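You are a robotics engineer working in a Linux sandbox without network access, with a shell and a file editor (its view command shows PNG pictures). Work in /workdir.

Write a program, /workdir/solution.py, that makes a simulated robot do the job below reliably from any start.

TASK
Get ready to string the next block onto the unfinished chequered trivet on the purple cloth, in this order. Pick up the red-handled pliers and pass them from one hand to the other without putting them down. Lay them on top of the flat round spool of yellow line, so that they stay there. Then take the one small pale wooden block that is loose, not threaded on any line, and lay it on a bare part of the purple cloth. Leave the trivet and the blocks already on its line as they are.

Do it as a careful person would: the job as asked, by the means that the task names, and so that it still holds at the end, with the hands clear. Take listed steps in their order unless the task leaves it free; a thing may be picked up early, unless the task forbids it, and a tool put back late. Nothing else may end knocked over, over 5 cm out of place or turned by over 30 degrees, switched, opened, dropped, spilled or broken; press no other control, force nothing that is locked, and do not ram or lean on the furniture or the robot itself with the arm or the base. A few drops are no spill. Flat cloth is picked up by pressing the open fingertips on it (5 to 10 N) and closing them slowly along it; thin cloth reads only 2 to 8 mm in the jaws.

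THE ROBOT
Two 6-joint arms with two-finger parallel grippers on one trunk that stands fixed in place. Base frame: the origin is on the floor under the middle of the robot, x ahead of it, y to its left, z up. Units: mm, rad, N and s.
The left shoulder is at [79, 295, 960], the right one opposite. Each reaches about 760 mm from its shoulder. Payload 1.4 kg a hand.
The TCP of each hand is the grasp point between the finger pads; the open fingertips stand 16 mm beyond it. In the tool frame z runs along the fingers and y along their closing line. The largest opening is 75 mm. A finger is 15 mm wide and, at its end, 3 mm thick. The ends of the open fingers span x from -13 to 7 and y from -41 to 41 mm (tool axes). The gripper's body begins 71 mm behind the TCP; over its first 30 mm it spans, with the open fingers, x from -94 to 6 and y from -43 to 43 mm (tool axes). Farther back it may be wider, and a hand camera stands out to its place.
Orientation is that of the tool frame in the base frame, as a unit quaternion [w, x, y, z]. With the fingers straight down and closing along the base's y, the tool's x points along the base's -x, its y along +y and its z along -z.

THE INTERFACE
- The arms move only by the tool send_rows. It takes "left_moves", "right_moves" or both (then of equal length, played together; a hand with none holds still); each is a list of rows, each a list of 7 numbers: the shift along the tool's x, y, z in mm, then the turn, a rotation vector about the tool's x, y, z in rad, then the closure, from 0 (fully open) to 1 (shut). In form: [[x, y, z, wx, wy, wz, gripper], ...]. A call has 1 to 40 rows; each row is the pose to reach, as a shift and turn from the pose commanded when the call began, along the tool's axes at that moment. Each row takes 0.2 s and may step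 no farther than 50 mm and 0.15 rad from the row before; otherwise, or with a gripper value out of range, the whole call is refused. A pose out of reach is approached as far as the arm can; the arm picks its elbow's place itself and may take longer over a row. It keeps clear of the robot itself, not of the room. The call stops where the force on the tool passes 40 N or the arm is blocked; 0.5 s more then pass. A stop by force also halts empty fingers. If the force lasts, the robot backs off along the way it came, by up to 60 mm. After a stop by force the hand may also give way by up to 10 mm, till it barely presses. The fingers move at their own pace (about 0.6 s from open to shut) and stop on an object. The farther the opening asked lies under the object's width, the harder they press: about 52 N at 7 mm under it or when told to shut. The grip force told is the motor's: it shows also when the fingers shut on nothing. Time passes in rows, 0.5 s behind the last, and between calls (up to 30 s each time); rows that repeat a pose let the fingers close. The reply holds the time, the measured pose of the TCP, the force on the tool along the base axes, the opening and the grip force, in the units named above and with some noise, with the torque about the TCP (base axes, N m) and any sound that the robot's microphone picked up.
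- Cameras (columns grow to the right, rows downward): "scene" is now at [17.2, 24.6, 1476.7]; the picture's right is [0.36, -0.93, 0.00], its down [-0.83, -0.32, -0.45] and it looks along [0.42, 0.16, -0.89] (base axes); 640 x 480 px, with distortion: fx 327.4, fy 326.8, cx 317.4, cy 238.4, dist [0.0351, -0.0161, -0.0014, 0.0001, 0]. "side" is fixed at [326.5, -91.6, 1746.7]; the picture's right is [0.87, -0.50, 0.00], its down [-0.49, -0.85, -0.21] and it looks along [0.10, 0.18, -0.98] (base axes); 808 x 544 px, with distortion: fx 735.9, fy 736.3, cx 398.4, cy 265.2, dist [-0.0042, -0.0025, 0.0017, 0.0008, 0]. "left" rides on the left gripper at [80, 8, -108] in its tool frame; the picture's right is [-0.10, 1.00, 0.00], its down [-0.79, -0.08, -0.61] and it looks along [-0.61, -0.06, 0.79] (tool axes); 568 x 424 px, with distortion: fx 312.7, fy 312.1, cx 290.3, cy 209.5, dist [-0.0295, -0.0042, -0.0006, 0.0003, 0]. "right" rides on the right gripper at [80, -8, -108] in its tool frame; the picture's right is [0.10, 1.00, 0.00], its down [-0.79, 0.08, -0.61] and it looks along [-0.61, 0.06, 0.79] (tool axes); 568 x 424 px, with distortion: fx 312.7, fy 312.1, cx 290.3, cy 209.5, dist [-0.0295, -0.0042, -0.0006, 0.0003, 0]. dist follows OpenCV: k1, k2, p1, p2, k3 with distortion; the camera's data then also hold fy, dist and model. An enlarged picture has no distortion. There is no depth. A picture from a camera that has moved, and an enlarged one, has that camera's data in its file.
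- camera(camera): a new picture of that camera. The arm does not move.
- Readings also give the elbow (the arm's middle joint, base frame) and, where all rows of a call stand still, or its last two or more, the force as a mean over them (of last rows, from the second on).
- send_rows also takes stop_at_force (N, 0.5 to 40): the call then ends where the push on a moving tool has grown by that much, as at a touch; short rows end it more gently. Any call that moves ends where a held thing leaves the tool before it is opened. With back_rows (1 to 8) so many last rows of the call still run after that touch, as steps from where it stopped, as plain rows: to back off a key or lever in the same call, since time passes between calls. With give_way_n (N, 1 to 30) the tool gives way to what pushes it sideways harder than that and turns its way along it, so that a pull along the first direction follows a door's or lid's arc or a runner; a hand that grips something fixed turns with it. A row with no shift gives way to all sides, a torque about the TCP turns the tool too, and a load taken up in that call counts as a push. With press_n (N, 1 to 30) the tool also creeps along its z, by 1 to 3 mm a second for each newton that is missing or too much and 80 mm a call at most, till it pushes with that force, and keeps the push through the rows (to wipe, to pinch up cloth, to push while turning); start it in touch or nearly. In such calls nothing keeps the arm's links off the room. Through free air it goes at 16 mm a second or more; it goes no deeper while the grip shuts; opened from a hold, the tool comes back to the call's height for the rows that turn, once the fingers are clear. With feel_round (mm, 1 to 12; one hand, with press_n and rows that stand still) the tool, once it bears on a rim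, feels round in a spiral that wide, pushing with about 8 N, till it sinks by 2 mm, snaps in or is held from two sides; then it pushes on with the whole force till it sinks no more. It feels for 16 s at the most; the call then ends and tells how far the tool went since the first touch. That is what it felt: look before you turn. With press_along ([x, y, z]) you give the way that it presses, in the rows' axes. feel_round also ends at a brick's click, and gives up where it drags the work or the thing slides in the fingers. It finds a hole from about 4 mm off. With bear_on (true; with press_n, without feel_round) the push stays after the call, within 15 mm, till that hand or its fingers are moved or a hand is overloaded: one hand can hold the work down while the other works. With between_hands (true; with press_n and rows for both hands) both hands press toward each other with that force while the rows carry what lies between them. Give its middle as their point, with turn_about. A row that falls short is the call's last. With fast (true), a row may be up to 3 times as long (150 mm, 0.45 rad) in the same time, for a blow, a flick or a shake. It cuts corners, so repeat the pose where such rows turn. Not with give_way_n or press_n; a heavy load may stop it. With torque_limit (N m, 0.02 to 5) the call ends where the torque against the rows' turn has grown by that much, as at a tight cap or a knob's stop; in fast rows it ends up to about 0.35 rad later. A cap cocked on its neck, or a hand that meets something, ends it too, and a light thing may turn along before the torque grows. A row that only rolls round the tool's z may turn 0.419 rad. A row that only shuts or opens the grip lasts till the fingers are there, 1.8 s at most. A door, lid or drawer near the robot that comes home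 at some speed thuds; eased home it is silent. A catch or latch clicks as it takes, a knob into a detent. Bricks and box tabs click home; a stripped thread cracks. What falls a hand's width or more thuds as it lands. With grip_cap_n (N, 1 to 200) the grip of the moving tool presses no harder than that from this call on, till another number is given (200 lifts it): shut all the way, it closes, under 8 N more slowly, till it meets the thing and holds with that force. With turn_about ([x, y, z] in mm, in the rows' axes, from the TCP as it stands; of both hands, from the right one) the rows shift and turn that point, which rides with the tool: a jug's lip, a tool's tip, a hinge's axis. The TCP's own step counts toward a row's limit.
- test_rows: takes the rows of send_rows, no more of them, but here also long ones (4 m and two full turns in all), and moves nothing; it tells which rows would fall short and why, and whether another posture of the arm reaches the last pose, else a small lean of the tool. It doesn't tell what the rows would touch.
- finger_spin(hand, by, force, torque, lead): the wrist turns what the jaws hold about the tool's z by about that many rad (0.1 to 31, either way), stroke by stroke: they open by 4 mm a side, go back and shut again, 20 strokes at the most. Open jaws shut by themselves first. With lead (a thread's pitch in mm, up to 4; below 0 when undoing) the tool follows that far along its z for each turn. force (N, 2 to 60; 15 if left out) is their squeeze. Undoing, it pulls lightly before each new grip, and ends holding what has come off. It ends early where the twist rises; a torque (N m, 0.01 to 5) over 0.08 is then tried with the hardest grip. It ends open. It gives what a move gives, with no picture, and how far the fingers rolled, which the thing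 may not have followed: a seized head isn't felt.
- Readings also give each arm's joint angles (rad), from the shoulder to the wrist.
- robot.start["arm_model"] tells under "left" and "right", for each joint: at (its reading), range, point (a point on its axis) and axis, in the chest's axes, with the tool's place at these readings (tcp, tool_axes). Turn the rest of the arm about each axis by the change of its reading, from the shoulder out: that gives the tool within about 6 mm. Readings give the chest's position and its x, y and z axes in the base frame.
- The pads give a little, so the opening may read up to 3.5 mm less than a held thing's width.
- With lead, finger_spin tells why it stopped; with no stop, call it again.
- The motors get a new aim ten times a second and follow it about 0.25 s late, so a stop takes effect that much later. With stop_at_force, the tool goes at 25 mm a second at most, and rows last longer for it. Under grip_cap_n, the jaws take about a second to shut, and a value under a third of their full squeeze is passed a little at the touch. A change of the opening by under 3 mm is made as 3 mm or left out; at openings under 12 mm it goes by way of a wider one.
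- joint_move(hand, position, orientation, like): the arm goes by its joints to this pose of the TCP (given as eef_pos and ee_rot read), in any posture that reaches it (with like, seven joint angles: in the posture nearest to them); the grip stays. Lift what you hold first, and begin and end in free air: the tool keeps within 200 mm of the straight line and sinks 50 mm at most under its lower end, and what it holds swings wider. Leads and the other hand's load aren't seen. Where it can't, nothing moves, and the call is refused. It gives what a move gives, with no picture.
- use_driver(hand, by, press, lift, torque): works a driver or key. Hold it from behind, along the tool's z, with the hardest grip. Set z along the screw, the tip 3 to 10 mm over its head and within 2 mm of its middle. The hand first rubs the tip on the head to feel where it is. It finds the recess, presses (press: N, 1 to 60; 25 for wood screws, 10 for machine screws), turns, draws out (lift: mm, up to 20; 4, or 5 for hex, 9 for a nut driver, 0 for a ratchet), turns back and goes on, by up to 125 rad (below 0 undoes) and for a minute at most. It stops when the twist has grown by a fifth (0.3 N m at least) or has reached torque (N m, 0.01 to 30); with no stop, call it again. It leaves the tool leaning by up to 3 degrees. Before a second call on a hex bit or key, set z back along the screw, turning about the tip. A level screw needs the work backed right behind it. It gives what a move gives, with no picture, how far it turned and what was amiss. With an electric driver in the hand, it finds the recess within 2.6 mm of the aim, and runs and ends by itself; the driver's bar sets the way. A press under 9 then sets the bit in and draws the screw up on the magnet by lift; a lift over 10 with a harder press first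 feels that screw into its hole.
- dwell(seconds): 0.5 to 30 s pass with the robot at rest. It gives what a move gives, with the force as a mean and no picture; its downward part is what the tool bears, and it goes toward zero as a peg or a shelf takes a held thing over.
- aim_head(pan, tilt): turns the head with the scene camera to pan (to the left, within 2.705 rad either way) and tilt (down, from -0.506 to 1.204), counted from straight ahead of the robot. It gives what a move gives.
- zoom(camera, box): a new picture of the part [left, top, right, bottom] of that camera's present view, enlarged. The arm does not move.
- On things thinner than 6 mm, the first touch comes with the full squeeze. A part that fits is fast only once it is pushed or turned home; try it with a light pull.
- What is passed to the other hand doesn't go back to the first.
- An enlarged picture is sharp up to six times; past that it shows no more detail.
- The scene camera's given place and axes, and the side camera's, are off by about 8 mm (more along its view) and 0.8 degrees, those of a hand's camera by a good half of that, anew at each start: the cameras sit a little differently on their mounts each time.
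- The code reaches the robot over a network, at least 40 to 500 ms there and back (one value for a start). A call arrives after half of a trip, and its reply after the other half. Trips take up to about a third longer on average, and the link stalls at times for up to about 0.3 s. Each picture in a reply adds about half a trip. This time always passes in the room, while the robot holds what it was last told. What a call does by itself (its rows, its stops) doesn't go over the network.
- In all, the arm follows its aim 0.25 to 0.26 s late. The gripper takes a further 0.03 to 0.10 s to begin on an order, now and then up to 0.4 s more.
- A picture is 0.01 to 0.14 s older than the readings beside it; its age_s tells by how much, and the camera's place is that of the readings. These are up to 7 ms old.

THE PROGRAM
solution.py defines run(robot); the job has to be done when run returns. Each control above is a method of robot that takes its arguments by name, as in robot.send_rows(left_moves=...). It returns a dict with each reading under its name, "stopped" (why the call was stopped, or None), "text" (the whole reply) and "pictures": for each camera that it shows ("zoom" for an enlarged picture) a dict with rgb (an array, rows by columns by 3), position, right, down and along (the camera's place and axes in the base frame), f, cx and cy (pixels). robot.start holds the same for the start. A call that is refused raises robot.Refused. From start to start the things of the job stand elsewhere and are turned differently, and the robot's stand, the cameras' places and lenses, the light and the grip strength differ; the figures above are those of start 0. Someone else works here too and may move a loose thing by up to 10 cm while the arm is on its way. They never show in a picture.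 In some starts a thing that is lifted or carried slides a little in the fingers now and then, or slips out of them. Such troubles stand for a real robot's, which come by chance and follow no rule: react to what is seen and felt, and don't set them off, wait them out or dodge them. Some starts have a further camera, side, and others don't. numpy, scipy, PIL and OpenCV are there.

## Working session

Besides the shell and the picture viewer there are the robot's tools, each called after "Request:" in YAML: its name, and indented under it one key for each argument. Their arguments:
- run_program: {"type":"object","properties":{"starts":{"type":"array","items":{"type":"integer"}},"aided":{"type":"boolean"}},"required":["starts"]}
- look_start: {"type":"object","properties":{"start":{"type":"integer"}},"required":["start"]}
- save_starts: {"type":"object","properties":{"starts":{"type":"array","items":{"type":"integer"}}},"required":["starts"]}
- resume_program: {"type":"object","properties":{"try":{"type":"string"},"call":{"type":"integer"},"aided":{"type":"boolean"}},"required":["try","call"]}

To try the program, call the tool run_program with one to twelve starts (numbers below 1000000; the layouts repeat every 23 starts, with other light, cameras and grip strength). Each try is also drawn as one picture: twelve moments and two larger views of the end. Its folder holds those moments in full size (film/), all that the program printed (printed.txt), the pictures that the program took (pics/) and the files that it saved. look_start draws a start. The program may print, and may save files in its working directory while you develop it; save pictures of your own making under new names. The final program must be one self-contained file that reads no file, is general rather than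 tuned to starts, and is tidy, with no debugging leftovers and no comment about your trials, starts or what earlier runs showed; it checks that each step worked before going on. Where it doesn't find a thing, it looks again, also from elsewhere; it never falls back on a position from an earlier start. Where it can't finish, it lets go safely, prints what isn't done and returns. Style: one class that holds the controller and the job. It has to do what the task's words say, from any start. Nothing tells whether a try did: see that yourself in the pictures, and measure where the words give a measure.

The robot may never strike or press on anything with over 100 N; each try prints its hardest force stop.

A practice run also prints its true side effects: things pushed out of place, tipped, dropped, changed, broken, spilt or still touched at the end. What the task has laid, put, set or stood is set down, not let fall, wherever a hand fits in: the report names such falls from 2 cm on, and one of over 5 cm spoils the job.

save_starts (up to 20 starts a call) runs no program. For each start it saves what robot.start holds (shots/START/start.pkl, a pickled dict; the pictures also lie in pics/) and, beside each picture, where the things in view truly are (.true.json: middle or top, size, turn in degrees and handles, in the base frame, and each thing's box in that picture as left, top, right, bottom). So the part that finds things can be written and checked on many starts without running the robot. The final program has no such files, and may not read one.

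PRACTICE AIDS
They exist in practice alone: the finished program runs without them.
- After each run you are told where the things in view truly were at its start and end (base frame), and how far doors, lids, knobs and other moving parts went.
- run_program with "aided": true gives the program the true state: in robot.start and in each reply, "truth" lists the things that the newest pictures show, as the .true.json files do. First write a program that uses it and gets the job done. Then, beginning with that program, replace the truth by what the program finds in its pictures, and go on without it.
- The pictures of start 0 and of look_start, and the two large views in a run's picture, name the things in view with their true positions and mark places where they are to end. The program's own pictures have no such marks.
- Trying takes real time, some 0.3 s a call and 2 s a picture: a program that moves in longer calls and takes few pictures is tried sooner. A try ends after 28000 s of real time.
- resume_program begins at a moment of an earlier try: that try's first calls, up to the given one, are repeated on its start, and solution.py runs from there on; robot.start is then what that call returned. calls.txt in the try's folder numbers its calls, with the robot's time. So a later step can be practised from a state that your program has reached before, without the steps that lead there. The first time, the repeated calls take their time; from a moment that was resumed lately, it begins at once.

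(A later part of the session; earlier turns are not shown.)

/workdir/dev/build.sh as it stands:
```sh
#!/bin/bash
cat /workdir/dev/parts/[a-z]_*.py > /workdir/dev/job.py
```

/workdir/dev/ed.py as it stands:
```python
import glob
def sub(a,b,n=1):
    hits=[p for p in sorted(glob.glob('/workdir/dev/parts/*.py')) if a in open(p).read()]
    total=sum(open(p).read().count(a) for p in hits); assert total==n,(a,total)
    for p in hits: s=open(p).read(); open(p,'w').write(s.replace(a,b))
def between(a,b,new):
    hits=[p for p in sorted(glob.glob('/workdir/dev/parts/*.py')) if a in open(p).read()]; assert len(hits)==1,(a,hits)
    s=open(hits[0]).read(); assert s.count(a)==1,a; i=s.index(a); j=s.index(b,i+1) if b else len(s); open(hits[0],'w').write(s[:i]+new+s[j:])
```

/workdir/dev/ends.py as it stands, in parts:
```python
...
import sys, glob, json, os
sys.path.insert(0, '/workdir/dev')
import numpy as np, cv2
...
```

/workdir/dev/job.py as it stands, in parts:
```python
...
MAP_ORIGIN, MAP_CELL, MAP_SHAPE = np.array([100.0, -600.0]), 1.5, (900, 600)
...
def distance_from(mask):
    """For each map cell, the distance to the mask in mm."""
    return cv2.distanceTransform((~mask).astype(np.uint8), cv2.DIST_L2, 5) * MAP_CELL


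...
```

Request:
run_program:
  starts: [212,213,214,215,216,217,218,219,220,221,222,223]

```text
start 212: the program ran to its end; ended at 338 s after 124 calls; force stops 0; side effects: none; picture: runs/050_start212/film.png
truly, at the start (base frame, mm): pliers middle [228.0, 334.0, 768.0], turned -47.0 degrees; line spool middle [602.0, 40.0, 771.0], turned 57.0 degrees; pale wooden block middle [709.0, 131.0, 764.0], turned 30.0 degrees; microfibre cloth middle [491.0, 216.0, 761.0], its own corners [[456.0, 336.0, 762.0], [381.0, 153.0, 762.0], [527.0, 93.0, 762.0], [601.0, 282.0, 762.0]], 100% lying open; block pair middle [427.0, 191.0, 767.0], turned to -0.1 degrees (shut 0.0, open 16.0); block pair middle [434.0, 216.0, 767.0], turned to -0.1 degrees (shut 0.0, open 16.0); block pair middle [442.0, 241.0, 767.0], turned to -1.5 degrees (shut 0.0, open 16.0); block pair middle [449.0, 265.0, 767.0], turned to 0.0 degrees (shut 0.0, open 16.0); inner strung block middle [452.0, 186.0, 766.0], turned -17.0 degrees; block pair middle [459.0, 208.0, 766.0], turned to -0.1 degrees (shut 0.0, open 16.0); outer strung block middle [446.0, 160.0, 766.0], turned -3.0 degrees; block pair middle [466.0, 233.0, 766.0], turned to -0.8 degrees (shut 0.0, open 16.0); block pair middle [457.0, 290.0, 767.0], turned to 0.1 degrees (shut 0.0, open 16.0); block pair middle [474.0, 258.0, 766.0], turned to 0.0 degrees (shut 0.0, open 16.0); working line middle [424.0, 116.0, 762.0]; block pair middle [476.0, 176.0, 766.0], turned to -0.1 degrees (shut 0.0, open 16.0)
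truly, at the end (base frame, mm): pliers middle [594.0, 44.0, 790.0], turned 33.0 degrees; line spool middle [605.0, 43.0, 771.0], turned 58.0 degrees; pale wooden block middle [517.0, 121.0, 767.0], turned -22.0 degrees; microfibre cloth middle [491.0, 216.0, 761.0], its own corners [[456.0, 336.0, 762.0], [381.0, 153.0, 762.0], [527.0, 93.0, 762.0], [601.0, 281.0, 762.0]], 100% lying open; rubber stamp middle [682.0, -308.0, 797.0], turned -135.0 degrees
truly, parts that move: block pair turns from 0 (shut) to 16 (open) degrees: -0.1 at the start, -0.1 to -0.1 on the way, -0.1 at the end; block pair turns from 0 (shut) to 16 (open) degrees: -0.1 at the start, -0.1 to -0 on the way, -0 at the end; block pair turns from 0 (shut) to 16 (open) degrees: -1.5 at the start, -1.5 to -1.5 on the way, -1.5 at the end; block pair turns from 0 (shut) to 16 (open) degrees: 0 at the start, 0 to 0.1 on the way, 0.1 at the end; block pair turns from 0 (shut) to 16 (open) degrees: -0.1 at the start, -0.1 to -0 on the way, -0 at the end; block pair turns from 0 (shut) to 16 (open) degrees: -0.8 at the start, -0.8 to -0.8 on the way, -0.8 at the end; block pair turns from 0 (shut) to 16 (open) degrees: 0.1 at the start, 0.1 to 0.1 on the way, 0.1 at the end; block pair turns from 0 (shut) to 16 (open) degrees: 0 at the start, 0 to 0 on the way, 0 at the end
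solution.py:781: RuntimeWarning: overflow encountered in multiply
  return cv2.distanceTransform((~mask).astype(np.uint8), cv2.DIST_L2, 5) * MAP_CELL

start 213: the program ran to its end; ended at 327 s after 113 calls; force stops 0; side effects: none; picture: runs/050_start213/film.png
truly, at the start (base frame, mm): pliers middle [369.0, 412.0, 768.0], turned 160.0 degrees; line spool middle [537.0, -39.0, 771.0], turned 101.0 degrees; pale wooden block middle [643.0, 47.0, 764.0], turned -141.0 degrees; microfibre cloth middle [491.0, 216.0, 761.0], its own corners [[456.0, 336.0, 762.0], [381.0, 153.0, 762.0], [527.0, 93.0, 762.0], [601.0, 282.0, 762.0]], 100% lying open; block pair middle [427.0, 191.0, 767.0], turned to -0.1 degrees (shut 0.0, open 16.0); block pair middle [434.0, 216.0, 767.0], turned to -0.1 degrees (shut 0.0, open 16.0); outer strung block middle [446.0, 160.0, 766.0], turned -3.0 degrees; working line middle [424.0, 116.0, 762.0]; inner strung block middle [452.0, 186.0, 766.0], turned -17.0 degrees; block pair middle [442.0, 241.0, 767.0], turned to -1.5 degrees (shut 0.0, open 16.0); block pair middle [459.0, 208.0, 766.0], turned to -0.1 degrees (shut 0.0, open 16.0); block pair middle [476.0, 176.0, 766.0], turned to -0.1 degrees (shut 0.0, open 16.0); block pair middle [466.0, 233.0, 766.0], turned to -0.8 degrees (shut 0.0, open 16.0); block pair middle [449.0, 265.0, 767.0], turned to 0.0 degrees (shut 0.0, open 16.0); block pair middle [484.0, 201.0, 766.0], turned to -0.1 degrees (shut 0.0, open 16.0); block pair middle [474.0, 258.0, 766.0], turned to 0.0 degrees (shut 0.0, open 16.0)
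truly, at the end (base frame, mm): pliers middle [527.0, -30.0, 790.0], turned 8.0 degrees; line spool middle [539.0, -38.0, 771.0], turned 101.0 degrees; pale wooden block middle [505.0, 125.0, 767.0], turned -125.0 degrees; microfibre cloth middle [492.0, 215.0, 761.0], its own corners [[456.0, 336.0, 762.0], [386.0, 151.0, 762.0], [530.0, 94.0, 762.0], [601.0, 282.0, 762.0]], 100% lying open; spool line middle [537.0, -98.0, 764.0]; rubber stamp middle [682.0, -308.0, 797.0], turned -135.0 degrees; block pair middle [457.0, 290.0, 767.0], turned to 0.0 degrees (shut 0.0, open 16.0)
truly, parts that move: block pair turns from 0 (shut) to 16 (open) degrees: -0.1 at the start, -0.1 to -0.1 on the way, -0.1 at the end; block pair turns from 0 (shut) to 16 (open) degrees: -0.1 at the start, -0.1 to -0 on the way, -0 at the end; block pair turns from 0 (shut) to 16 (open) degrees: -1.5 at the start, -1.5 to -1.5 on the way, -1.5 at the end; block pair turns from 0 (shut) to 16 (open) degrees: -0.1 at the start, -0.1 to -0 on the way, -0 at the end; block pair turns from 0 (shut) to 16 (open) degrees: -0.1 at the start, -0.1 to -0.1 on the way, -0.1 at the end; block pair turns from 0 (shut) to 16 (open) degrees: -0.8 at the start, -0.8 to -0.8 on the way, -0.8 at the end; block pair turns from 0 (shut) to 16 (open) degrees: 0 at the start, 0 to 0.1 on the way, 0.1 at the end; block pair turns from 0 (shut) to 16 (open) degrees: -0.1 at the start, -0.1 to -0.1 on the way, -0.1 at the end
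solution.py:781: RuntimeWarning: overflow encountered in multiply
  return cv2.distanceTransform((~mask).astype(np.uint8), cv2.DIST_L2, 5) * MAP_CELL

start 214: the program ran to its end; ended at 318 s after 115 calls; force stops 0; side effects: none; picture: runs/050_start214/film.png
truly, at the start (base frame, mm): pliers middle [228.0, 317.0, 768.0], turned -46.0 degrees; line spool middle [557.0, -103.0, 771.0], turned 35.0 degrees; pale wooden block middle [709.0, -11.0, 764.0], turned 85.0 degrees; microfibre cloth middle [562.0, 216.0, 761.0], its own corners [[527.0, 336.0, 762.0], [452.0, 153.0, 762.0], [598.0, 93.0, 762.0], [672.0, 282.0, 762.0]], 100% lying open; spool line middle [500.0, -124.0, 763.0]; threading needle middle [518.0, 34.0, 761.0], turned -35.0 degrees; block pair middle [497.0, 191.0, 767.0], turned to -0.1 degrees (shut 0.0, open 16.0); working line middle [495.0, 116.0, 762.0]; block pair middle [505.0, 216.0, 767.0], turned to -0.1 degrees (shut 0.0, open 16.0); outer strung block middle [517.0, 160.0, 766.0], turned -3.0 degrees; block pair middle [512.0, 241.0, 767.0], turned to -1.5 degrees (shut 0.0, open 16.0); inner strung block middle [523.0, 186.0, 766.0], turned -17.0 degrees; block pair middle [530.0, 208.0, 766.0], turned to -0.1 degrees (shut 0.0, open 16.0); block pair middle [520.0, 265.0, 767.0], turned to 0.0 degrees (shut 0.0, open 16.0); block pair middle [537.0, 233.0, 766.0], turned to -0.8 degrees (shut 0.0, open 16.0); block pair middle [547.0, 176.0, 766.0], turned to -0.1 degrees (shut 0.0, open 16.0)
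truly, at the end (base frame, mm): pliers middle [553.0, -95.0, 790.0], turned 30.0 degrees; line spool middle [559.0, -100.0, 771.0], turned 34.0 degrees; pale wooden block middle [579.0, 122.0, 767.0], turned 82.0 degrees; microfibre cloth middle [562.0, 216.0, 761.0], its own corners [[527.0, 336.0, 762.0], [453.0, 152.0, 762.0], [598.0, 93.0, 762.0], [672.0, 282.0, 762.0]], 100% lying open; spool line middle [502.0, -121.0, 763.0]
truly, parts that move: block pair turns from 0 (shut) to 16 (open) degrees: -0.1 at the start, -0.1 to -0 on the way, -0 at the end; block pair turns from 0 (shut) to 16 (open) degrees: -0.1 at the start, -0.1 to -0 on the way, -0 at the end; block pair turns from 0 (shut) to 16 (open) degrees: -1.5 at the start, -1.5 to -1.5 on the way, -1.5 at the end; block pair turns from 0 (shut) to 16 (open) degrees: -0.1 at the start, -0.1 to -0 on the way, -0 at the end; block pair turns from 0 (shut) to 16 (open) degrees: 0 at the start, 0 to 0.1 on the way, 0.1 at the end; block pair turns from 0 (shut) to 16 (open) degrees: -0.8 at the start, -0.8 to -0.8 on the way, -0.8 at the end; block pair turns from 0 (shut) to 16 (open) degrees: -0.1 at the start, -0.1 to -0 on the way, -0 at the end; block pair turns from 0 (shut) to 16 (open) degrees: -0.1 at the start, -0.1 to -0 on the way, -0 at the end
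solution.py:781: RuntimeWarning: overflow encountered in multiply
  return cv2.distanceTransform((~mask).astype(np.uint8), cv2.DIST_L2, 5) * MAP_CELL

start 215: the program ran to its end; ended at 518 s after 157 calls; force stops 0; side effects: none; picture: runs/050_start215/film.png
truly, at the start (base frame, mm): pliers middle [322.0, 297.0, 768.0], turned -93.0 degrees; line spool middle [618.0, -54.0, 771.0], turned 124.0 degrees; pale wooden block middle [711.0, -13.0, 764.0], turned -103.0 degrees; microfibre cloth middle [562.0, 216.0, 761.0], its own corners [[527.0, 336.0, 762.0], [452.0, 153.0, 762.0], [598.0, 93.0, 762.0], [672.0, 282.0, 762.0]], 100% lying open; working line middle [495.0, 116.0, 762.0]; block pair middle [497.0, 191.0, 767.0], turned to -0.1 degrees (shut 0.0, open 16.0); block pair middle [505.0, 216.0, 767.0], turned to -0.1 degrees (shut 0.0, open 16.0); outer strung block middle [516.0, 160.0, 766.0], turned -3.0 degrees; inner strung block middle [523.0, 186.0, 766.0], turned -17.0 degrees; block pair middle [512.0, 241.0, 767.0], turned to -1.5 degrees (shut 0.0, open 16.0); block pair middle [530.0, 208.0, 766.0], turned to -0.1 degrees (shut 0.0, open 16.0); block pair middle [547.0, 176.0, 766.0], turned to -0.1 degrees (shut 0.0, open 16.0); block pair middle [520.0, 265.0, 767.0], turned to 0.0 degrees (shut 0.0, open 16.0); block pair middle [537.0, 233.0, 766.0], turned to -0.8 degrees (shut 0.0, open 16.0); block pair middle [554.0, 201.0, 766.0], turned to -0.1 degrees (shut 0.0, open 16.0); block pair middle [527.0, 290.0, 767.0], turned to 0.1 degrees (shut 0.0, open 16.0)
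truly, at the end (base frame, mm): pliers middle [613.0, -43.0, 790.0], turned 19.0 degrees; line spool middle [622.0, -52.0, 771.0], turned 123.0 degrees; pale wooden block middle [576.0, 126.0, 767.0], turned -100.0 degrees; microfibre cloth middle [563.0, 216.0, 761.0], its own corners [[527.0, 336.0, 762.0], [455.0, 151.0, 762.0], [600.0, 94.0, 762.0], [672.0, 282.0, 762.0]], 100% lying open
truly, parts that move: block pair turns from 0 (shut) to 16 (open) degrees: -0.1 at the start, -0.1 to -0 on the way, -0 at the end; block pair turns from 0 (shut) to 16 (open) degrees: -0.1 at the start, -0.1 to -0.1 on the way, -0.1 at the end; block pair turns from 0 (shut) to 16 (open) degrees: -1.5 at the start, -1.5 to -1.5 on the way, -1.5 at the end; block pair turns from 0 (shut) to 16 (open) degrees: -0.1 at the start, -0.1 to -0 on the way, -0 at the end; block pair turns from 0 (shut) to 16 (open) degrees: -0.1 at the start, -0.1 to -0 on the way, -0 at the end; block pair turns from 0 (shut) to 16 (open) degrees: 0 at the start, 0 to 0 on the way, 0 at the end; block pair turns from 0 (shut) to 16 (open) degrees: -0.8 at the start, -0.8 to -0.8 on the way, -0.8 at the end; block pair turns from 0 (shut) to 16 (open) degrees: -0.1 at the start, -0.1 to -0 on the way, -0 at the end
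solution.py:781: RuntimeWarning: overflow encountered in multiply
  return cv2.distanceTransform((~mask).astype(np.uint8), cv2.DIST_L2, 5) * MAP_CELL

start 216: the program ran to its end; ended at 303 s after 99 calls; force stops 0; side effects: none; picture: runs/050_start216/film.png
truly, at the start (base frame, mm): pliers middle [261.0, 399.0, 768.0], turned -40.0 degrees; line spool middle [462.0, -32.0, 771.0], turned 138.0 degrees; pale wooden block middle [648.0, 144.0, 764.0], turned 165.0 degrees; microfibre cloth middle [456.0, 251.0, 761.0], its own corners [[421.0, 372.0, 762.0], [345.0, 188.0, 762.0], [491.0, 129.0, 762.0], [566.0, 317.0, 762.0]], 100% lying open; spool line middle [497.0, -83.0, 764.0]; threading needle middle [412.0, 69.0, 761.0], turned -35.0 degrees; working line middle [389.0, 152.0, 762.0]; block pair middle [391.0, 227.0, 767.0], turned to -0.1 degrees (shut 0.0, open 16.0); outer strung block middle [410.0, 196.0, 766.0], turned -3.0 degrees; block pair middle [399.0, 251.0, 767.0], turned to -0.1 degrees (shut 0.0, open 16.0); inner strung block middle [417.0, 221.0, 766.0], turned -17.0 degrees; block pair middle [423.0, 244.0, 766.0], turned to -0.1 degrees (shut 0.0, open 16.0); block pair middle [406.0, 276.0, 767.0], turned to -1.5 degrees (shut 0.0, open 16.0); block pair middle [441.0, 212.0, 766.0], turned to -0.1 degrees (shut 0.0, open 16.0); block pair middle [448.0, 236.0, 766.0], turned to -0.1 degrees (shut 0.0, open 16.0); block pair middle [431.0, 268.0, 766.0], turned to -0.8 degrees (shut 0.0, open 16.0)
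truly, at the end (base frame, mm): pliers middle [455.0, -22.0, 790.0], turned 11.0 degrees; line spool middle [465.0, -31.0, 771.0], turned 138.0 degrees; pale wooden block middle [469.0, 162.0, 767.0], turned 168.0 degrees; microfibre cloth middle [457.0, 251.0, 761.0], its own corners [[421.0, 371.0, 762.0], [349.0, 187.0, 762.0], [495.0, 129.0, 762.0], [566.0, 317.0, 762.0]], 100% lying open; spool line middle [499.0, -82.0, 764.0]; block pair middle [421.0, 325.0, 767.0], turned to 0.0 degrees (shut 0.0, open 16.0); rubber stamp middle [647.0, -272.0, 797.0], turned -135.0 degrees; block pair middle [414.0, 301.0, 767.0], turned to 0.1 degrees (shut 0.0, open 16.0); block pair middle [406.0, 276.0, 767.0], turned to -1.5 degrees (shut 0.0, open 16.0); block pair middle [446.0, 318.0, 766.0], turned to 0.0 degrees (shut 0.0, open 16.0); block pair middle [399.0, 251.0, 767.0], turned to -0.0 degrees (shut 0.0, open 16.0); block pair middle [438.0, 293.0, 766.0], turned to 0.0 degrees (shut 0.0, open 16.0)
truly, parts that move: block pair turns from 0 (shut) to 16 (open) degrees: -0.1 at the start, -0.1 to -0 on the way, -0 at the end; block pair turns from 0 (shut) to 16 (open) degrees: -0.1 at the start, -0.1 to -0.1 on the way, -0.1 at the end; block pair turns from 0 (shut) to 16 (open) degrees: -0.1 at the start, -0.1 to -0.1 on the way, -0.1 at the end; block pair turns from 0 (shut) to 16 (open) degrees: -1.5 at the start, -1.5 to -1.5 on the way, -1.5 at the end; block pair turns from 0 (shut) to 16 (open) degrees: -0.1 at the start, -0.1 to -0.1 on the way, -0.1 at the end; block pair turns from 0 (shut) to 16 (open) degrees: -0.1 at the start, -0.1 to -0.1 on the way, -0.1 at the end; block pair turns from 0 (shut) to 16 (open) degrees: -0.8 at the start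, -0.8 to -0.8 on the way, -0.8 at the end; block pair turns from 0 (shut) to 16 (open) degrees: -0.1 at the start, -0.1 to -0.1 on the way, -0.1 at the end
solution.py:781: RuntimeWarning: overflow encountered in multiply
  return cv2.distanceTransform((~mask).astype(np.uint8), cv2.DIST_L2, 5) * MAP_CELL

start 217: the program ran to its end; ended at 315 s after 101 calls; force stops 0; side effects: none; picture: runs/050_start217/film.png
truly, at the start (base frame, mm): pliers middle [271.0, 441.0, 768.0], turned -113.0 degrees; line spool middle [451.0, -52.0, 771.0], turned 62.0 degrees; pale wooden block middle [600.0, 71.0, 764.0], turned 149.0 degrees; microfibre cloth middle [456.0, 251.0, 761.0], its own corners [[421.0, 371.0, 762.0], [345.0, 188.0, 762.0], [492.0, 129.0, 762.0], [566.0, 317.0, 762.0]], 100% lying open; spool line middle [411.0, -98.0, 763.0]; threading needle middle [412.0, 69.0, 761.0], turned -35.0 degrees; working line middle [389.0, 152.0, 762.0]; block pair middle [421.0, 325.0, 767.0], turned to 0.1 degrees (shut 0.0, open 16.0); outer strung block middle [410.0, 196.0, 766.0], turned -3.0 degrees; block pair middle [414.0, 301.0, 767.0], turned to 0.0 degrees (shut 0.0, open 16.0); block pair middle [446.0, 318.0, 766.0], turned to 0.1 degrees (shut 0.0, open 16.0); dark wooden block middle [623.0, -83.0, 768.0], turned -16.0 degrees; block pair middle [441.0, 212.0, 766.0], turned to -0.1 degrees (shut 0.0, open 16.0); block pair middle [391.0, 226.0, 767.0], turned to -0.1 degrees (shut 0.0, open 16.0); block pair middle [438.0, 293.0, 766.0], turned to 0.0 degrees (shut 0.0, open 16.0); inner strung block middle [417.0, 221.0, 766.0], turned -17.0 degrees
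truly, at the end (base frame, mm): pliers middle [456.0, -62.0, 790.0], turned 139.0 degrees; line spool middle [453.0, -52.0, 771.0], turned 63.0 degrees; pale wooden block middle [467.0, 162.0, 767.0], turned 150.0 degrees; microfibre cloth middle [457.0, 251.0, 761.0], its own corners [[421.0, 371.0, 762.0], [348.0, 187.0, 762.0], [494.0, 129.0, 762.0], [566.0, 317.0, 762.0]], 100% lying open; spool line middle [413.0, -97.0, 763.0]; block pair middle [421.0, 325.0, 767.0], turned to 0.1 degrees (shut 0.0, open 16.0); block pair middle [414.0, 301.0, 767.0], turned to 0.1 degrees (shut 0.0, open 16.0); rubber stamp middle [647.0, -272.0, 797.0], turned -135.0 degrees; block pair middle [406.0, 276.0, 767.0], turned to -1.5 degrees (shut 0.0, open 16.0); block pair middle [446.0, 318.0, 766.0], turned to 0.1 degrees (shut 0.0, open 16.0); block pair middle [399.0, 251.0, 767.0], turned to -0.0 degrees (shut 0.0, open 16.0); block pair middle [438.0, 293.0, 766.0], turned to 0.0 degrees (shut 0.0, open 16.0); block pair middle [431.0, 268.0, 766.0], turned to -0.8 degrees (shut 0.0, open 16.0); block pair middle [391.0, 226.0, 767.0], turned to -0.0 degrees (shut 0.0, open 16.0); block pair middle [471.0, 310.0, 766.0], turned to 0.1 degrees (shut 0.0, open 16.0); block pair middle [424.0, 244.0, 766.0], turned to -0.0 degrees (shut 0.0, open 16.0)
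truly, parts that move: block pair turns from 0 (shut) to 16 (open) degrees: 0.1 at the start, 0.1 to 0.1 on the way, 0.1 at the end; block pair turns from 0 (shut) to 16 (open) degrees: 0 at the start, 0 to 0.1 on the way, 0.1 at the end; block pair turns from 0 (shut) to 16 (open) degrees: 0.1 at the start, 0.1 to 0.1 on the way, 0.1 at the end; block pair turns from 0 (shut) to 16 (open) degrees: -0.1 at the start, -0.1 to -0.1 on the way, -0.1 at the end; block pair turns from 0 (shut) to 16 (open) degrees: -0.1 at the start, -0.1 to -0 on the way, -0 at the end; block pair turns from 0 (shut) to 16 (open) degrees: 0 at the start, 0 to 0 on the way, 0 at the end; block pair turns from 0 (shut) to 16 (open) degrees: -0.1 at the start, -0.1 to -0 on the way, -0 at the end; block pair turns from 0 (shut) to 16 (open) degrees: -0.1 at the start, -0.1 to -0 on the way, -0 at the end
solution.py:781: RuntimeWarning: overflow encountered in multiply
  return cv2.distanceTransform((~mask).astype(np.uint8), cv2.DIST_L2, 5) * MAP_CELL

start 218: the program ran to its end; ended at 299 s after 99 calls; force stops 0; side effects: none; picture: runs/050_start218/film.png
truly, at the start (base frame, mm): pliers middle [250.0, 446.0, 768.0], turned -75.0 degrees; line spool middle [498.0, -86.0, 771.0], turned 109.0 degrees; pale wooden block middle [561.0, 46.0, 764.0], turned 63.0 degrees; microfibre cloth middle [491.0, 216.0, 761.0], its own corners [[456.0, 336.0, 762.0], [381.0, 153.0, 762.0], [527.0, 93.0, 762.0], [601.0, 282.0, 762.0]], 100% lying open; threading needle middle [447.0, 34.0, 761.0], turned -35.0 degrees; block pair middle [457.0, 290.0, 767.0], turned to 0.1 degrees (shut 0.0, open 16.0); working line middle [424.0, 116.0, 762.0]; spool line middle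 [504.0, -147.0, 764.0]; block pair middle [449.0, 265.0, 767.0], turned to 0.0 degrees (shut 0.0, open 16.0); block pair middle [481.0, 282.0, 766.0], turned to 0.1 degrees (shut 0.0, open 16.0); block pair middle [474.0, 258.0, 766.0], turned to 0.0 degrees (shut 0.0, open 16.0); block pair middle [442.0, 241.0, 767.0], turned to -1.5 degrees (shut 0.0, open 16.0); block pair middle [506.0, 275.0, 766.0], turned to 0.1 degrees (shut 0.0, open 16.0); outer strung block middle [446.0, 160.0, 766.0], turned -3.0 degrees; block pair middle [466.0, 233.0, 766.0], turned to -0.8 degrees (shut 0.0, open 16.0); block pair middle [427.0, 191.0, 767.0], turned to -0.1 degrees (shut 0.0, open 16.0)
truly, at the end (base frame, mm): pliers middle [493.0, -76.0, 790.0], turned -10.0 degrees; line spool middle [499.0, -86.0, 771.0], turned 109.0 degrees; pale wooden block middle [509.0, 133.0, 766.0], turned 50.0 degrees; microfibre cloth middle [491.0, 216.0, 761.0], its own corners [[456.0, 336.0, 762.0], [381.0, 153.0, 762.0], [527.0, 94.0, 762.0], [601.0, 282.0, 762.0]], 100% lying open; spool line middle [504.0, -146.0, 764.0]; block pair middle [457.0, 290.0, 767.0], turned to 0.1 degrees (shut 0.0, open 16.0); rubber stamp middle [682.0, -308.0, 797.0], turned -135.0 degrees
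truly, parts that move: block pair turns from 0 (shut) to 16 (open) degrees: 0.1 at the start, 0.1 to 0.1 on the way, 0.1 at the end; block pair turns from 0 (shut) to 16 (open) degrees: 0 at the start, 0 to 0 on the way, 0 at the end; block pair turns from 0 (shut) to 16 (open) degrees: 0.1 at the start, 0.1 to 0.1 on the way, 0.1 at the end; block pair turns from 0 (shut) to 16 (open) degrees: 0 at the start, 0 to 0 on the way, 0 at the end; block pair turns from 0 (shut) to 16 (open) degrees: -1.5 at the start, -1.5 to -1.5 on the way, -1.5 at the end; block pair turns from 0 (shut) to 16 (open) degrees: 0.1 at the start, 0.1 to 0.1 on the way, 0.1 at the end; block pair turns from 0 (shut) to 16 (open) degrees: -0.8 at the start, -0.8 to -0.8 on the way, -0.8 at the end; block pair turns from 0 (shut) to 16 (open) degrees: -0.1 at the start, -0.1 to -0.1 on the way, -0.1 at the end
solution.py:781: RuntimeWarning: overflow encountered in multiply
  return cv2.distanceTransform((~mask).astype(np.uint8), cv2.DIST_L2, 5) * MAP_CELL

start 219: the program ran to its end; ended at 412 s after 130 calls; force stops 0; side effects: none; picture: runs/050_start219/film.png
truly, at the start (base frame, mm): pliers middle [271.0, 432.0, 768.0], turned -25.0 degrees; line spool middle [566.0, -11.0, 771.0], turned -78.0 degrees; pale wooden block middle [676.0, 28.0, 764.0], turned 15.0 degrees; microfibre cloth middle [491.0, 216.0, 761.0], its own corners [[456.0, 336.0, 762.0], [381.0, 153.0, 762.0], [527.0, 93.0, 762.0], [601.0, 282.0, 762.0]], 100% lying open; threading needle middle [447.0, 34.0, 761.0], turned -35.0 degrees; working line middle [424.0, 116.0, 762.0]; spool line middle [568.0, 49.0, 764.0]; dark wooden block middle [658.0, -118.0, 768.0], turned -16.0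 degrees; outer strung block middle [446.0, 160.0, 766.0], turned -3.0 degrees; block pair middle [457.0, 290.0, 767.0], turned to 0.1 degrees (shut 0.0, open 16.0); dark wooden block middle [680.0, -111.0, 768.0], turned -48.0 degrees; dark wooden block middle [687.0, -131.0, 776.0], turned 49.0 degrees; dark wooden block middle [687.0, -106.0, 776.0], turned 24.0 degrees; dark wooden block middle [685.0, -140.0, 768.0], turned -55.0 degrees; dark wooden block middle [690.0, -99.0, 768.0], turned -51.0 degrees; block pair middle [449.0, 265.0, 767.0], turned to 0.0 degrees (shut 0.0, open 16.0)
truly, at the end (base frame, mm): pliers middle [561.0, 1.0, 790.0], turned -10.0 degrees; line spool middle [569.0, -9.0, 771.0], turned -79.0 degrees; pale wooden block middle [502.0, 127.0, 767.0], turned 49.0 degrees; microfibre cloth middle [492.0, 214.0, 761.0], its own corners [[457.0, 335.0, 762.0], [385.0, 150.0, 762.0], [529.0, 92.0, 762.0], [601.0, 278.0, 762.0]], 100% lying open; rubber stamp middle [682.0, -308.0, 797.0], turned -135.0 degrees; block pair middle [457.0, 289.0, 767.0], turned to 0.0 degrees (shut 0.0, open 16.0)
truly, parts that move: block pair turns from 0 (shut) to 16 (open) degrees: 0.1 at the start, 0.1 to 0.1 on the way, 0.1 at the end; block pair turns from 0 (shut) to 16 (open) degrees: 0 at the start, 0 to 0 on the way, 0 at the end; block pair turns from 0 (shut) to 16 (open) degrees: -0.1 at the start, -0.1 to 0 on the way, 0 at the end; block pair turns from 0 (shut) to 16 (open) degrees: 0.1 at the start, 0.1 to 0.1 on the way, 0.1 at the end; block pair turns from 0 (shut) to 16 (open) degrees: -1.5 at the start, -1.5 to -1.5 on the way, -1.5 at the end; block pair turns from 0 (shut) to 16 (open) degrees: 0 at the start, 0 to 0 on the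 way, 0 at the end; block pair turns from 0 (shut) to 16 (open) degrees: -0.8 at the start, -0.8 to -0.8 on the way, -0.8 at the end; block pair turns from 0 (shut) to 16 (open) degrees: -0.1 at the start, -0.1 to -0.1 on the way, -0.1 at the end
solution.py:781: RuntimeWarning: overflow encountered in multiply
  return cv2.distanceTransform((~mask).astype(np.uint8), cv2.DIST_L2, 5) * MAP_CELL

start 220: the program ran to its end; ended at 319 s after 114 calls; force stops 0; side effects: none; picture: runs/050_start220/film.png
truly, at the start (base frame, mm): pliers middle [262.0, 303.0, 768.0], turned -165.0 degrees; line spool middle [506.0, -79.0, 771.0], turned -57.0 degrees; pale wooden block middle [662.0, 0.0, 764.0], turned -81.0 degrees; microfibre cloth middle [491.0, 216.0, 761.0], its own corners [[456.0, 336.0, 762.0], [381.0, 153.0, 762.0], [527.0, 93.0, 762.0], [601.0, 282.0, 762.0]], 100% lying open; block pair middle [427.0, 191.0, 767.0], turned to -0.1 degrees (shut 0.0, open 16.0); block pair middle [434.0, 216.0, 767.0], turned to -0.1 degrees (shut 0.0, open 16.0); block pair middle [442.0, 241.0, 767.0], turned to -1.5 degrees (shut 0.0, open 16.0); inner strung block middle [452.0, 186.0, 766.0], turned -17.0 degrees; outer strung block middle [446.0, 160.0, 766.0], turned -3.0 degrees; block pair middle [449.0, 265.0, 767.0], turned to 0.0 degrees (shut 0.0, open 16.0); block pair middle [459.0, 208.0, 766.0], turned to -0.1 degrees (shut 0.0, open 16.0); block pair middle [466.0, 233.0, 766.0], turned to -0.8 degrees (shut 0.0, open 16.0); working line middle [424.0, 116.0, 762.0]; block pair middle [457.0, 290.0, 767.0], turned to 0.1 degrees (shut 0.0, open 16.0); block pair middle [474.0, 258.0, 766.0], turned to 0.0 degrees (shut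 0.0, open 16.0); block pair middle [476.0, 176.0, 766.0], turned to -0.1 degrees (shut 0.0, open 16.0)
truly, at the end (base frame, mm): pliers middle [508.0, -66.0, 790.0], turned -40.0 degrees; line spool middle [507.0, -79.0, 771.0], turned -57.0 degrees; pale wooden block middle [505.0, 128.0, 767.0], turned -41.0 degrees; microfibre cloth middle [491.0, 216.0, 761.0], its own corners [[456.0, 336.0, 762.0], [381.0, 153.0, 762.0], [527.0, 93.0, 762.0], [601.0, 282.0, 762.0]], 100% lying open; rubber stamp middle [682.0, -308.0, 797.0], turned -135.0 degrees; spool line middle [487.0, -22.0, 764.0]; block pair middle [457.0, 290.0, 767.0], turned to 0.1 degrees (shut 0.0, open 16.0)
truly, parts that move: block pair turns from 0 (shut) to 16 (open) degrees: -0.1 at the start, -0.1 to -0 on the way, -0 at the end; block pair turns from 0 (shut) to 16 (open) degrees: -0.1 at the start, -0.1 to -0.1 on the way, -0.1 at the end; block pair turns from 0 (shut) to 16 (open) degrees: -1.5 at the start, -1.5 to -1.5 on the way, -1.5 at the end; block pair turns from 0 (shut) to 16 (open) degrees: 0 at the start, 0 to 0 on the way, 0 at the end; block pair turns from 0 (shut) to 16 (open) degrees: -0.1 at the start, -0.1 to -0 on the way, -0 at the end; block pair turns from 0 (shut) to 16 (open) degrees: -0.8 at the start, -0.8 to -0.8 on the way, -0.8 at the end; block pair turns from 0 (shut) to 16 (open) degrees: 0.1 at the start, 0.1 to 0.1 on the way, 0.1 at the end; block pair turns from 0 (shut) to 16 (open) degrees: 0 at the start, 0 to 0 on the way, 0 at the end
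solution.py:781: RuntimeWarning: overflow encountered in multiply
  return cv2.distanceTransform((~mask).astype(np.uint8), cv2.DIST_L2, 5) * MAP_CELL

start 221: the program ran to its end; ended at 311 s after 101 calls; force stops 0; side effects: none; picture: runs/050_start221/film.png
truly, at the start (base frame, mm): pliers middle [168.0, 451.0, 768.0], turned -97.0 degrees; line spool middle [407.0, -93.0, 771.0], turned -126.0 degrees; pale wooden block middle [551.0, 161.0, 764.0], turned -34.0 degrees; microfibre cloth middle [421.0, 216.0, 761.0], its own corners [[386.0, 336.0, 762.0], [310.0, 153.0, 762.0], [456.0, 93.0, 762.0], [530.0, 282.0, 762.0]], 100% lying open; threading needle middle [377.0, 34.0, 761.0], turned -35.0 degrees; spool line middle [453.0, -53.0, 764.0]; working line middle [353.0, 116.0, 762.0]; outer strung block middle [375.0, 160.0, 766.0], turned -3.0 degrees; dark wooden block middle [587.0, -118.0, 768.0], turned -16.0 degrees; block pair middle [405.0, 176.0, 766.0], turned to -0.1 degrees (shut 0.0, open 16.0); line tail middle [476.0, 141.0, 764.0]; block pair middle [430.0, 169.0, 766.0], turned to -0.1 degrees (shut 0.0, open 16.0); inner strung block middle [381.0, 186.0, 766.0], turned -17.0 degrees; block pair middle [356.0, 191.0, 767.0], turned to -0.1 degrees (shut 0.0, open 16.0); block pair middle [455.0, 161.0, 767.0], turned to -0.1 degrees (shut 0.0, open 16.0); dark wooden block middle [610.0, -111.0, 768.0], turned -48.0 degrees
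truly, at the end (base frame, mm): pliers middle [409.0, -81.0, 790.0], turned -50.0 degrees; line spool middle [407.0, -93.0, 771.0], turned -126.0 degrees; pale wooden block middle [430.0, 129.0, 766.0], turned -29.0 degrees; microfibre cloth middle [421.0, 216.0, 761.0], its own corners [[386.0, 336.0, 762.0], [310.0, 153.0, 762.0], [456.0, 93.0, 762.0], [530.0, 282.0, 762.0]], 100% lying open; rubber stamp middle [612.0, -308.0, 797.0], turned -135.0 degrees; block pair middle [386.0, 290.0, 767.0], turned to 0.1 degrees (shut 0.0, open 16.0); spool line middle [453.0, -53.0, 764.0]; block pair middle [378.0, 265.0, 767.0], turned to 0.1 degrees (shut 0.0, open 16.0); block pair middle [371.0, 241.0, 767.0], turned to -1.5 degrees (shut 0.0, open 16.0); block pair middle [411.0, 282.0, 766.0], turned to 0.1 degrees (shut 0.0, open 16.0); block pair middle [403.0, 258.0, 766.0], turned to 0.1 degrees (shut 0.0, open 16.0); block pair middle [363.0, 216.0, 767.0], turned to -0.0 degrees (shut 0.0, open 16.0); dark wooden block middle [587.0, -118.0, 768.0], turned -16.0 degrees; block pair middle [396.0, 233.0, 766.0], turned to -0.8 degrees (shut 0.0, open 16.0); block pair middle [435.0, 275.0, 766.0], turned to 0.1 degrees (shut 0.0, open 16.0); dark wooden block middle [614.0, -140.0, 768.0], turned -55.0 degrees
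truly, parts that move: block pair turns from 0 (shut) to 16 (open) degrees: -0.1 at the start, -0.1 to -0 on the way, -0 at the end; block pair turns from 0 (shut) to 16 (open) degrees: -0.1 at the start, -0.1 to -0 on the way, -0 at the end; block pair turns from 0 (shut) to 16 (open) degrees: -0.1 at the start, -0.1 to -0 on the way, -0 at the end; block pair turns from 0 (shut) to 16 (open) degrees: -0.1 at the start, -0.1 to -0 on the way, -0 at the end; block pair turns from 0 (shut) to 16 (open) degrees: 0.1 at the start, 0.1 to 0.1 on the way, 0.1 at the end; block pair turns from 0 (shut) to 16 (open) degrees: 0 at the start, 0 to 0.1 on the way, 0.1 at the end; block pair turns from 0 (shut) to 16 (open) degrees: 0.1 at the start, 0.1 to 0.1 on the way, 0.1 at the end; block pair turns from 0 (shut) to 16 (open) degrees: -1.5 at the start, -1.5 to -1.5 on the way, -1.5 at the end
solution.py:781: RuntimeWarning: overflow encountered in multiply
  return cv2.distanceTransform((~mask).astype(np.uint8), cv2.DIST_L2, 5) * MAP_CELL

start 222: the program ran to its end; ended at 302 s after 100 calls; force stops 0; side effects: none; picture: runs/050_start222/film.png
truly, at the start (base frame, mm): pliers middle [593.0, 298.0, 768.0], turned -18.0 degrees; line spool middle [498.0, -179.0, 771.0], turned 96.0 degrees; pale wooden block middle [618.0, -202.0, 764.0], turned 94.0 degrees; microfibre cloth middle [550.0, 55.0, 761.0], its own corners [[610.0, 165.0, 762.0], [427.0, 89.0, 762.0], [489.0, -57.0, 762.0], [674.0, 24.0, 762.0]], 100% lying open; dark wooden block middle [432.0, -299.0, 768.0], turned -61.0 degrees; dark wooden block middle [443.0, -328.0, 776.0], turned 4.0 degrees; dark wooden block middle [460.0, -311.0, 776.0], turned -21.0 degrees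; dark wooden block middle [435.0, -334.0, 768.0], turned -100.0 degrees; dark wooden block middle [453.0, -309.0, 768.0], turned -93.0 degrees; dark wooden block middle [439.0, -363.0, 776.0], turned -30.0 degrees; dark wooden block middle [456.0, -345.0, 776.0], turned -14.0 degrees; dark wooden block middle [450.0, -338.0, 768.0], turned -96.0 degrees; green dish middle [450.0, -335.0, 772.0], turned 180.0 degrees; dark wooden block middle [432.0, -362.0, 768.0], turned -99.0 degrees; dark wooden block middle [468.0, -308.0, 768.0], turned -96.0 degrees; dark wooden block middle [465.0, -337.0, 768.0], turned -99.0 degrees
truly, at the end (base frame, mm): pliers middle [490.0, -169.0, 790.0], turned -1.0 degrees; line spool middle [498.0, -179.0, 771.0], turned 96.0 degrees; pale wooden block middle [498.0, -14.0, 766.0], turned 99.0 degrees; microfibre cloth middle [550.0, 55.0, 761.0], its own corners [[610.0, 165.0, 762.0], [427.0, 89.0, 762.0], [488.0, -57.0, 762.0], [674.0, 24.0, 762.0]], 100% lying open; rubber stamp middle [315.0, -450.0, 797.0], turned 180.0 degrees; dark wooden block middle [439.0, -363.0, 776.0], turned -30.0 degrees; dark wooden block middle [432.0, -362.0, 768.0], turned -99.0 degrees; dark wooden block middle [443.0, -328.0, 776.0], turned 4.0 degrees; dark wooden block middle [435.0, -334.0, 768.0], turned -100.0 degrees; dark wooden block middle [432.0, -299.0, 768.0], turned -61.0 degrees; dark wooden block middle [446.0, -367.0, 768.0], turned -98.0 degrees; dark wooden block middle [456.0, -345.0, 776.0], turned -14.0 degrees; dark wooden block middle [450.0, -338.0, 768.0], turned -96.0 degrees; green dish middle [450.0, -335.0, 772.0], turned 180.0 degrees; dark wooden block middle [460.0, -311.0, 776.0], turned -21.0 degrees; dark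 wooden block middle [453.0, -309.0, 768.0], turned -93.0 degrees
truly, parts that move: block pair turns from 0 (shut) to 16 (open) degrees: 0.1 at the start, 0.1 to 0.1 on the way, 0.1 at the end; block pair turns from 0 (shut) to 16 (open) degrees: 0.1 at the start, 0.1 to 0.1 on the way, 0.1 at the end; block pair turns from 0 (shut) to 16 (open) degrees: 0 at the start, 0 to 0 on the way, 0 at the end; block pair turns from 0 (shut) to 16 (open) degrees: 0 at the start, 0 to 0 on the way, 0 at the end; block pair turns from 0 (shut) to 16 (open) degrees: 0.1 at the start, 0.1 to 0.1 on the way, 0.1 at the end; block pair turns from 0 (shut) to 16 (open) degrees: -1.5 at the start, -1.5 to -1.5 on the way, -1.5 at the end; block pair turns from 0 (shut) to 16 (open) degrees: 0.1 at the start, -0.1 to 0.1 on the way, -0.1 at the end; block pair turns from 0 (shut) to 16 (open) degrees: -0.1 at the start, -0.1 to -0.1 on the way, -0.1 at the end
solution.py:781: RuntimeWarning: overflow encountered in multiply
  return cv2.distanceTransform((~mask).astype(np.uint8), cv2.DIST_L2, 5) * MAP_CELL

start 223: the program ran to its end; ended at 311 s after 100 calls; force stops 0; side effects: none; picture: runs/050_start223/film.png
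truly, at the start (base frame, mm): pliers middle [310.0, 410.0, 768.0], turned 150.0 degrees; line spool middle [502.0, -62.0, 771.0], turned 21.0 degrees; pale wooden block middle [617.0, 16.0, 764.0], turned -38.0 degrees; microfibre cloth middle [491.0, 216.0, 761.0], its own corners [[456.0, 336.0, 762.0], [381.0, 153.0, 762.0], [527.0, 93.0, 762.0], [601.0, 282.0, 762.0]], 100% lying open; block pair middle [427.0, 191.0, 767.0], turned to -0.1 degrees (shut 0.0, open 16.0); block pair middle [434.0, 216.0, 767.0], turned to -0.1 degrees (shut 0.0, open 16.0); block pair middle [442.0, 241.0, 767.0], turned to -1.5 degrees (shut 0.0, open 16.0); block pair middle [449.0, 265.0, 767.0], turned to 0.0 degrees (shut 0.0, open 16.0); inner strung block middle [452.0, 186.0, 766.0], turned -17.0 degrees; block pair middle [459.0, 208.0, 766.0], turned to -0.1 degrees (shut 0.0, open 16.0); outer strung block middle [446.0, 160.0, 766.0], turned -3.0 degrees; block pair middle [466.0, 233.0, 766.0], turned to -0.8 degrees (shut 0.0, open 16.0); working line middle [424.0, 116.0, 762.0]; block pair middle [457.0, 290.0, 767.0], turned to 0.1 degrees (shut 0.0, open 16.0); block pair middle [474.0, 258.0, 766.0], turned to 0.0 degrees (shut 0.0, open 16.0); block pair middle [476.0, 176.0, 766.0], turned to -0.1 degrees (shut 0.0, open 16.0)
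truly, at the end (base frame, mm): pliers middle [495.0, -50.0, 790.0], turned 10.0 degrees; line spool middle [503.0, -62.0, 771.0], turned 20.0 degrees; pale wooden block middle [504.0, 127.0, 767.0], turned -40.0 degrees; microfibre cloth middle [492.0, 216.0, 761.0], its own corners [[456.0, 336.0, 762.0], [382.0, 152.0, 762.0], [528.0, 94.0, 762.0], [601.0, 282.0, 762.0]], 100% lying open; spool line middle [443.0, -69.0, 764.0]; rubber stamp middle [682.0, -307.0, 797.0], turned -135.0 degrees
truly, parts that move: block pair turns from 0 (shut) to 16 (open) degrees: -0.1 at the start, -0.1 to -0 on the way, -0 at the end; block pair turns from 0 (shut) to 16 (open) degrees: -0.1 at the start, -0.1 to -0 on the way, -0 at the end; block pair turns from 0 (shut) to 16 (open) degrees: -1.5 at the start, -1.5 to -1.5 on the way, -1.5 at the end; block pair turns from 0 (shut) to 16 (open) degrees: 0 at the start, 0 to 0.1 on the way, 0.1 at the end; block pair turns from 0 (shut) to 16 (open) degrees: -0.1 at the start, -0.1 to -0 on the way, -0 at the end; block pair turns from 0 (shut) to 16 (open) degrees: -0.8 at the start, -0.8 to -0.8 on the way, -0.8 at the end; block pair turns from 0 (shut) to 16 (open) degrees: 0.1 at the start, 0.1 to 0.1 on the way, 0.1 at the end; block pair turns from 0 (shut) to 16 (open) degrees: 0 at the start, 0 to 0.1 on the way, 0.1 at the end
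solution.py:781: RuntimeWarning: overflow encountered in multiply
  return cv2.distanceTransform((~mask).astype(np.uint8), cv2.DIST_L2, 5) * MAP_CELL
```

```bash
cd /workdir && python3 - <<'E'
import sys; sys.path.insert(0,'/workdir/dev')
from ed import *
sub('''    """For each map cell, the distance to the mask in mm."""
    return cv2.distanceTransform((~mask).astype(np.uint8), cv2.DIST_L2, 5) * MAP_CELL''','''    """For each map cell, the distance to the mask in mm.  An empty mask is far from all of them."""
    return np.minimum(cv2.distanceTransform((~mask).astype(np.uint8), cv2.DIST_L2, 5), sum(MAP_SHAPE)) * MAP_CELL''')
E
dev/build.sh; awk 'length>120' dev/job.py; cd dev && python3 -W error -c "
import job, job_v050, numpy as np
m=np.zeros(job.MAP_SHAPE,bool); print(job.distance_from(m).max(), job.distance_from(m).dtype)
m[0,0]=True; print(np.array_equal(job.distance_from(m), job_v050.distance_from(m)))"; cd ..; cp dev/job.py dev/job_v051.py; cp dev/job.py solution.py; diff dev/job_v050.py solution.py; for d in runs/050_*; do echo -n "${d: -3} [$(grep -vc 'overflow\|distanceTransform' $d/printed.txt)] "; ls $d/pics/*.png | sed -E 's/.*_([a-z]+)\.png/\1/' | cut -c1 | tr -d '\n'; echo; done; python3 dev/ends.py 050
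```

```text
2250.0 float32
True
780,781c780,781
<     """For each map cell, the distance to the mask in mm."""
<     return cv2.distanceTransform((~mask).astype(np.uint8), cv2.DIST_L2, 5) * MAP_CELL
---
>     """For each map cell, the distance to the mask in mm.  An empty mask is far from all of them."""
>     return np.minimum(cv2.distanceTransform((~mask).astype(np.uint8), cv2.DIST_L2, 5), sum(MAP_SHAPE)) * MAP_CELL
212 [0] lrsslrszzzzlllllllllllrrrrrrrrrrszzzzlllllllllllllllszzzz
213 [0] lrsslrszzzzllllllrrrrrrrrrrszzzzlllllllllllllllszzzz
214 [0] lrsslrszzzzllllllrrrrrrrrrrszzzzlllllllllllllllszzzz
215 [0] lrsslrszzzzllllllllllllszzzzllllllrrrrrrrrrrszzzzlllllllllllllllszzzz
216 [0] lrsslrszzzzllllllrrrrrrrrrrszzzzllllllllllszzzz
217 [0] lrsslrszzzzllllllrrrrrrrrrrszzzzllllllllllszzzz
218 [0] lrsslrszzzzllllllrrrrrrrrrrszzzzrrrrrrrrrrszzzz
219 [0] lrsslrszzzzlllllllszzzzllllllrrrrrrrrrrszzzzllllllllllszzzz
220 [0] lrsslrszzzzllllllrrrrrrrrrrszzzzlllllrrrrrrrrrrszzzz
221 [0] lrsslrszzzzllllllrrrrrrrrrrszzzzllllllllllszzzz
222 [0] lrsslrszzzzlllllllrrrrrrrrrrszzzzrrrrrrrrrrszzzz
223 [0] lrsslrszzzzllllllrrrrrrrrrrszzzzllllllllllszzzz
(1320, 1120)
```

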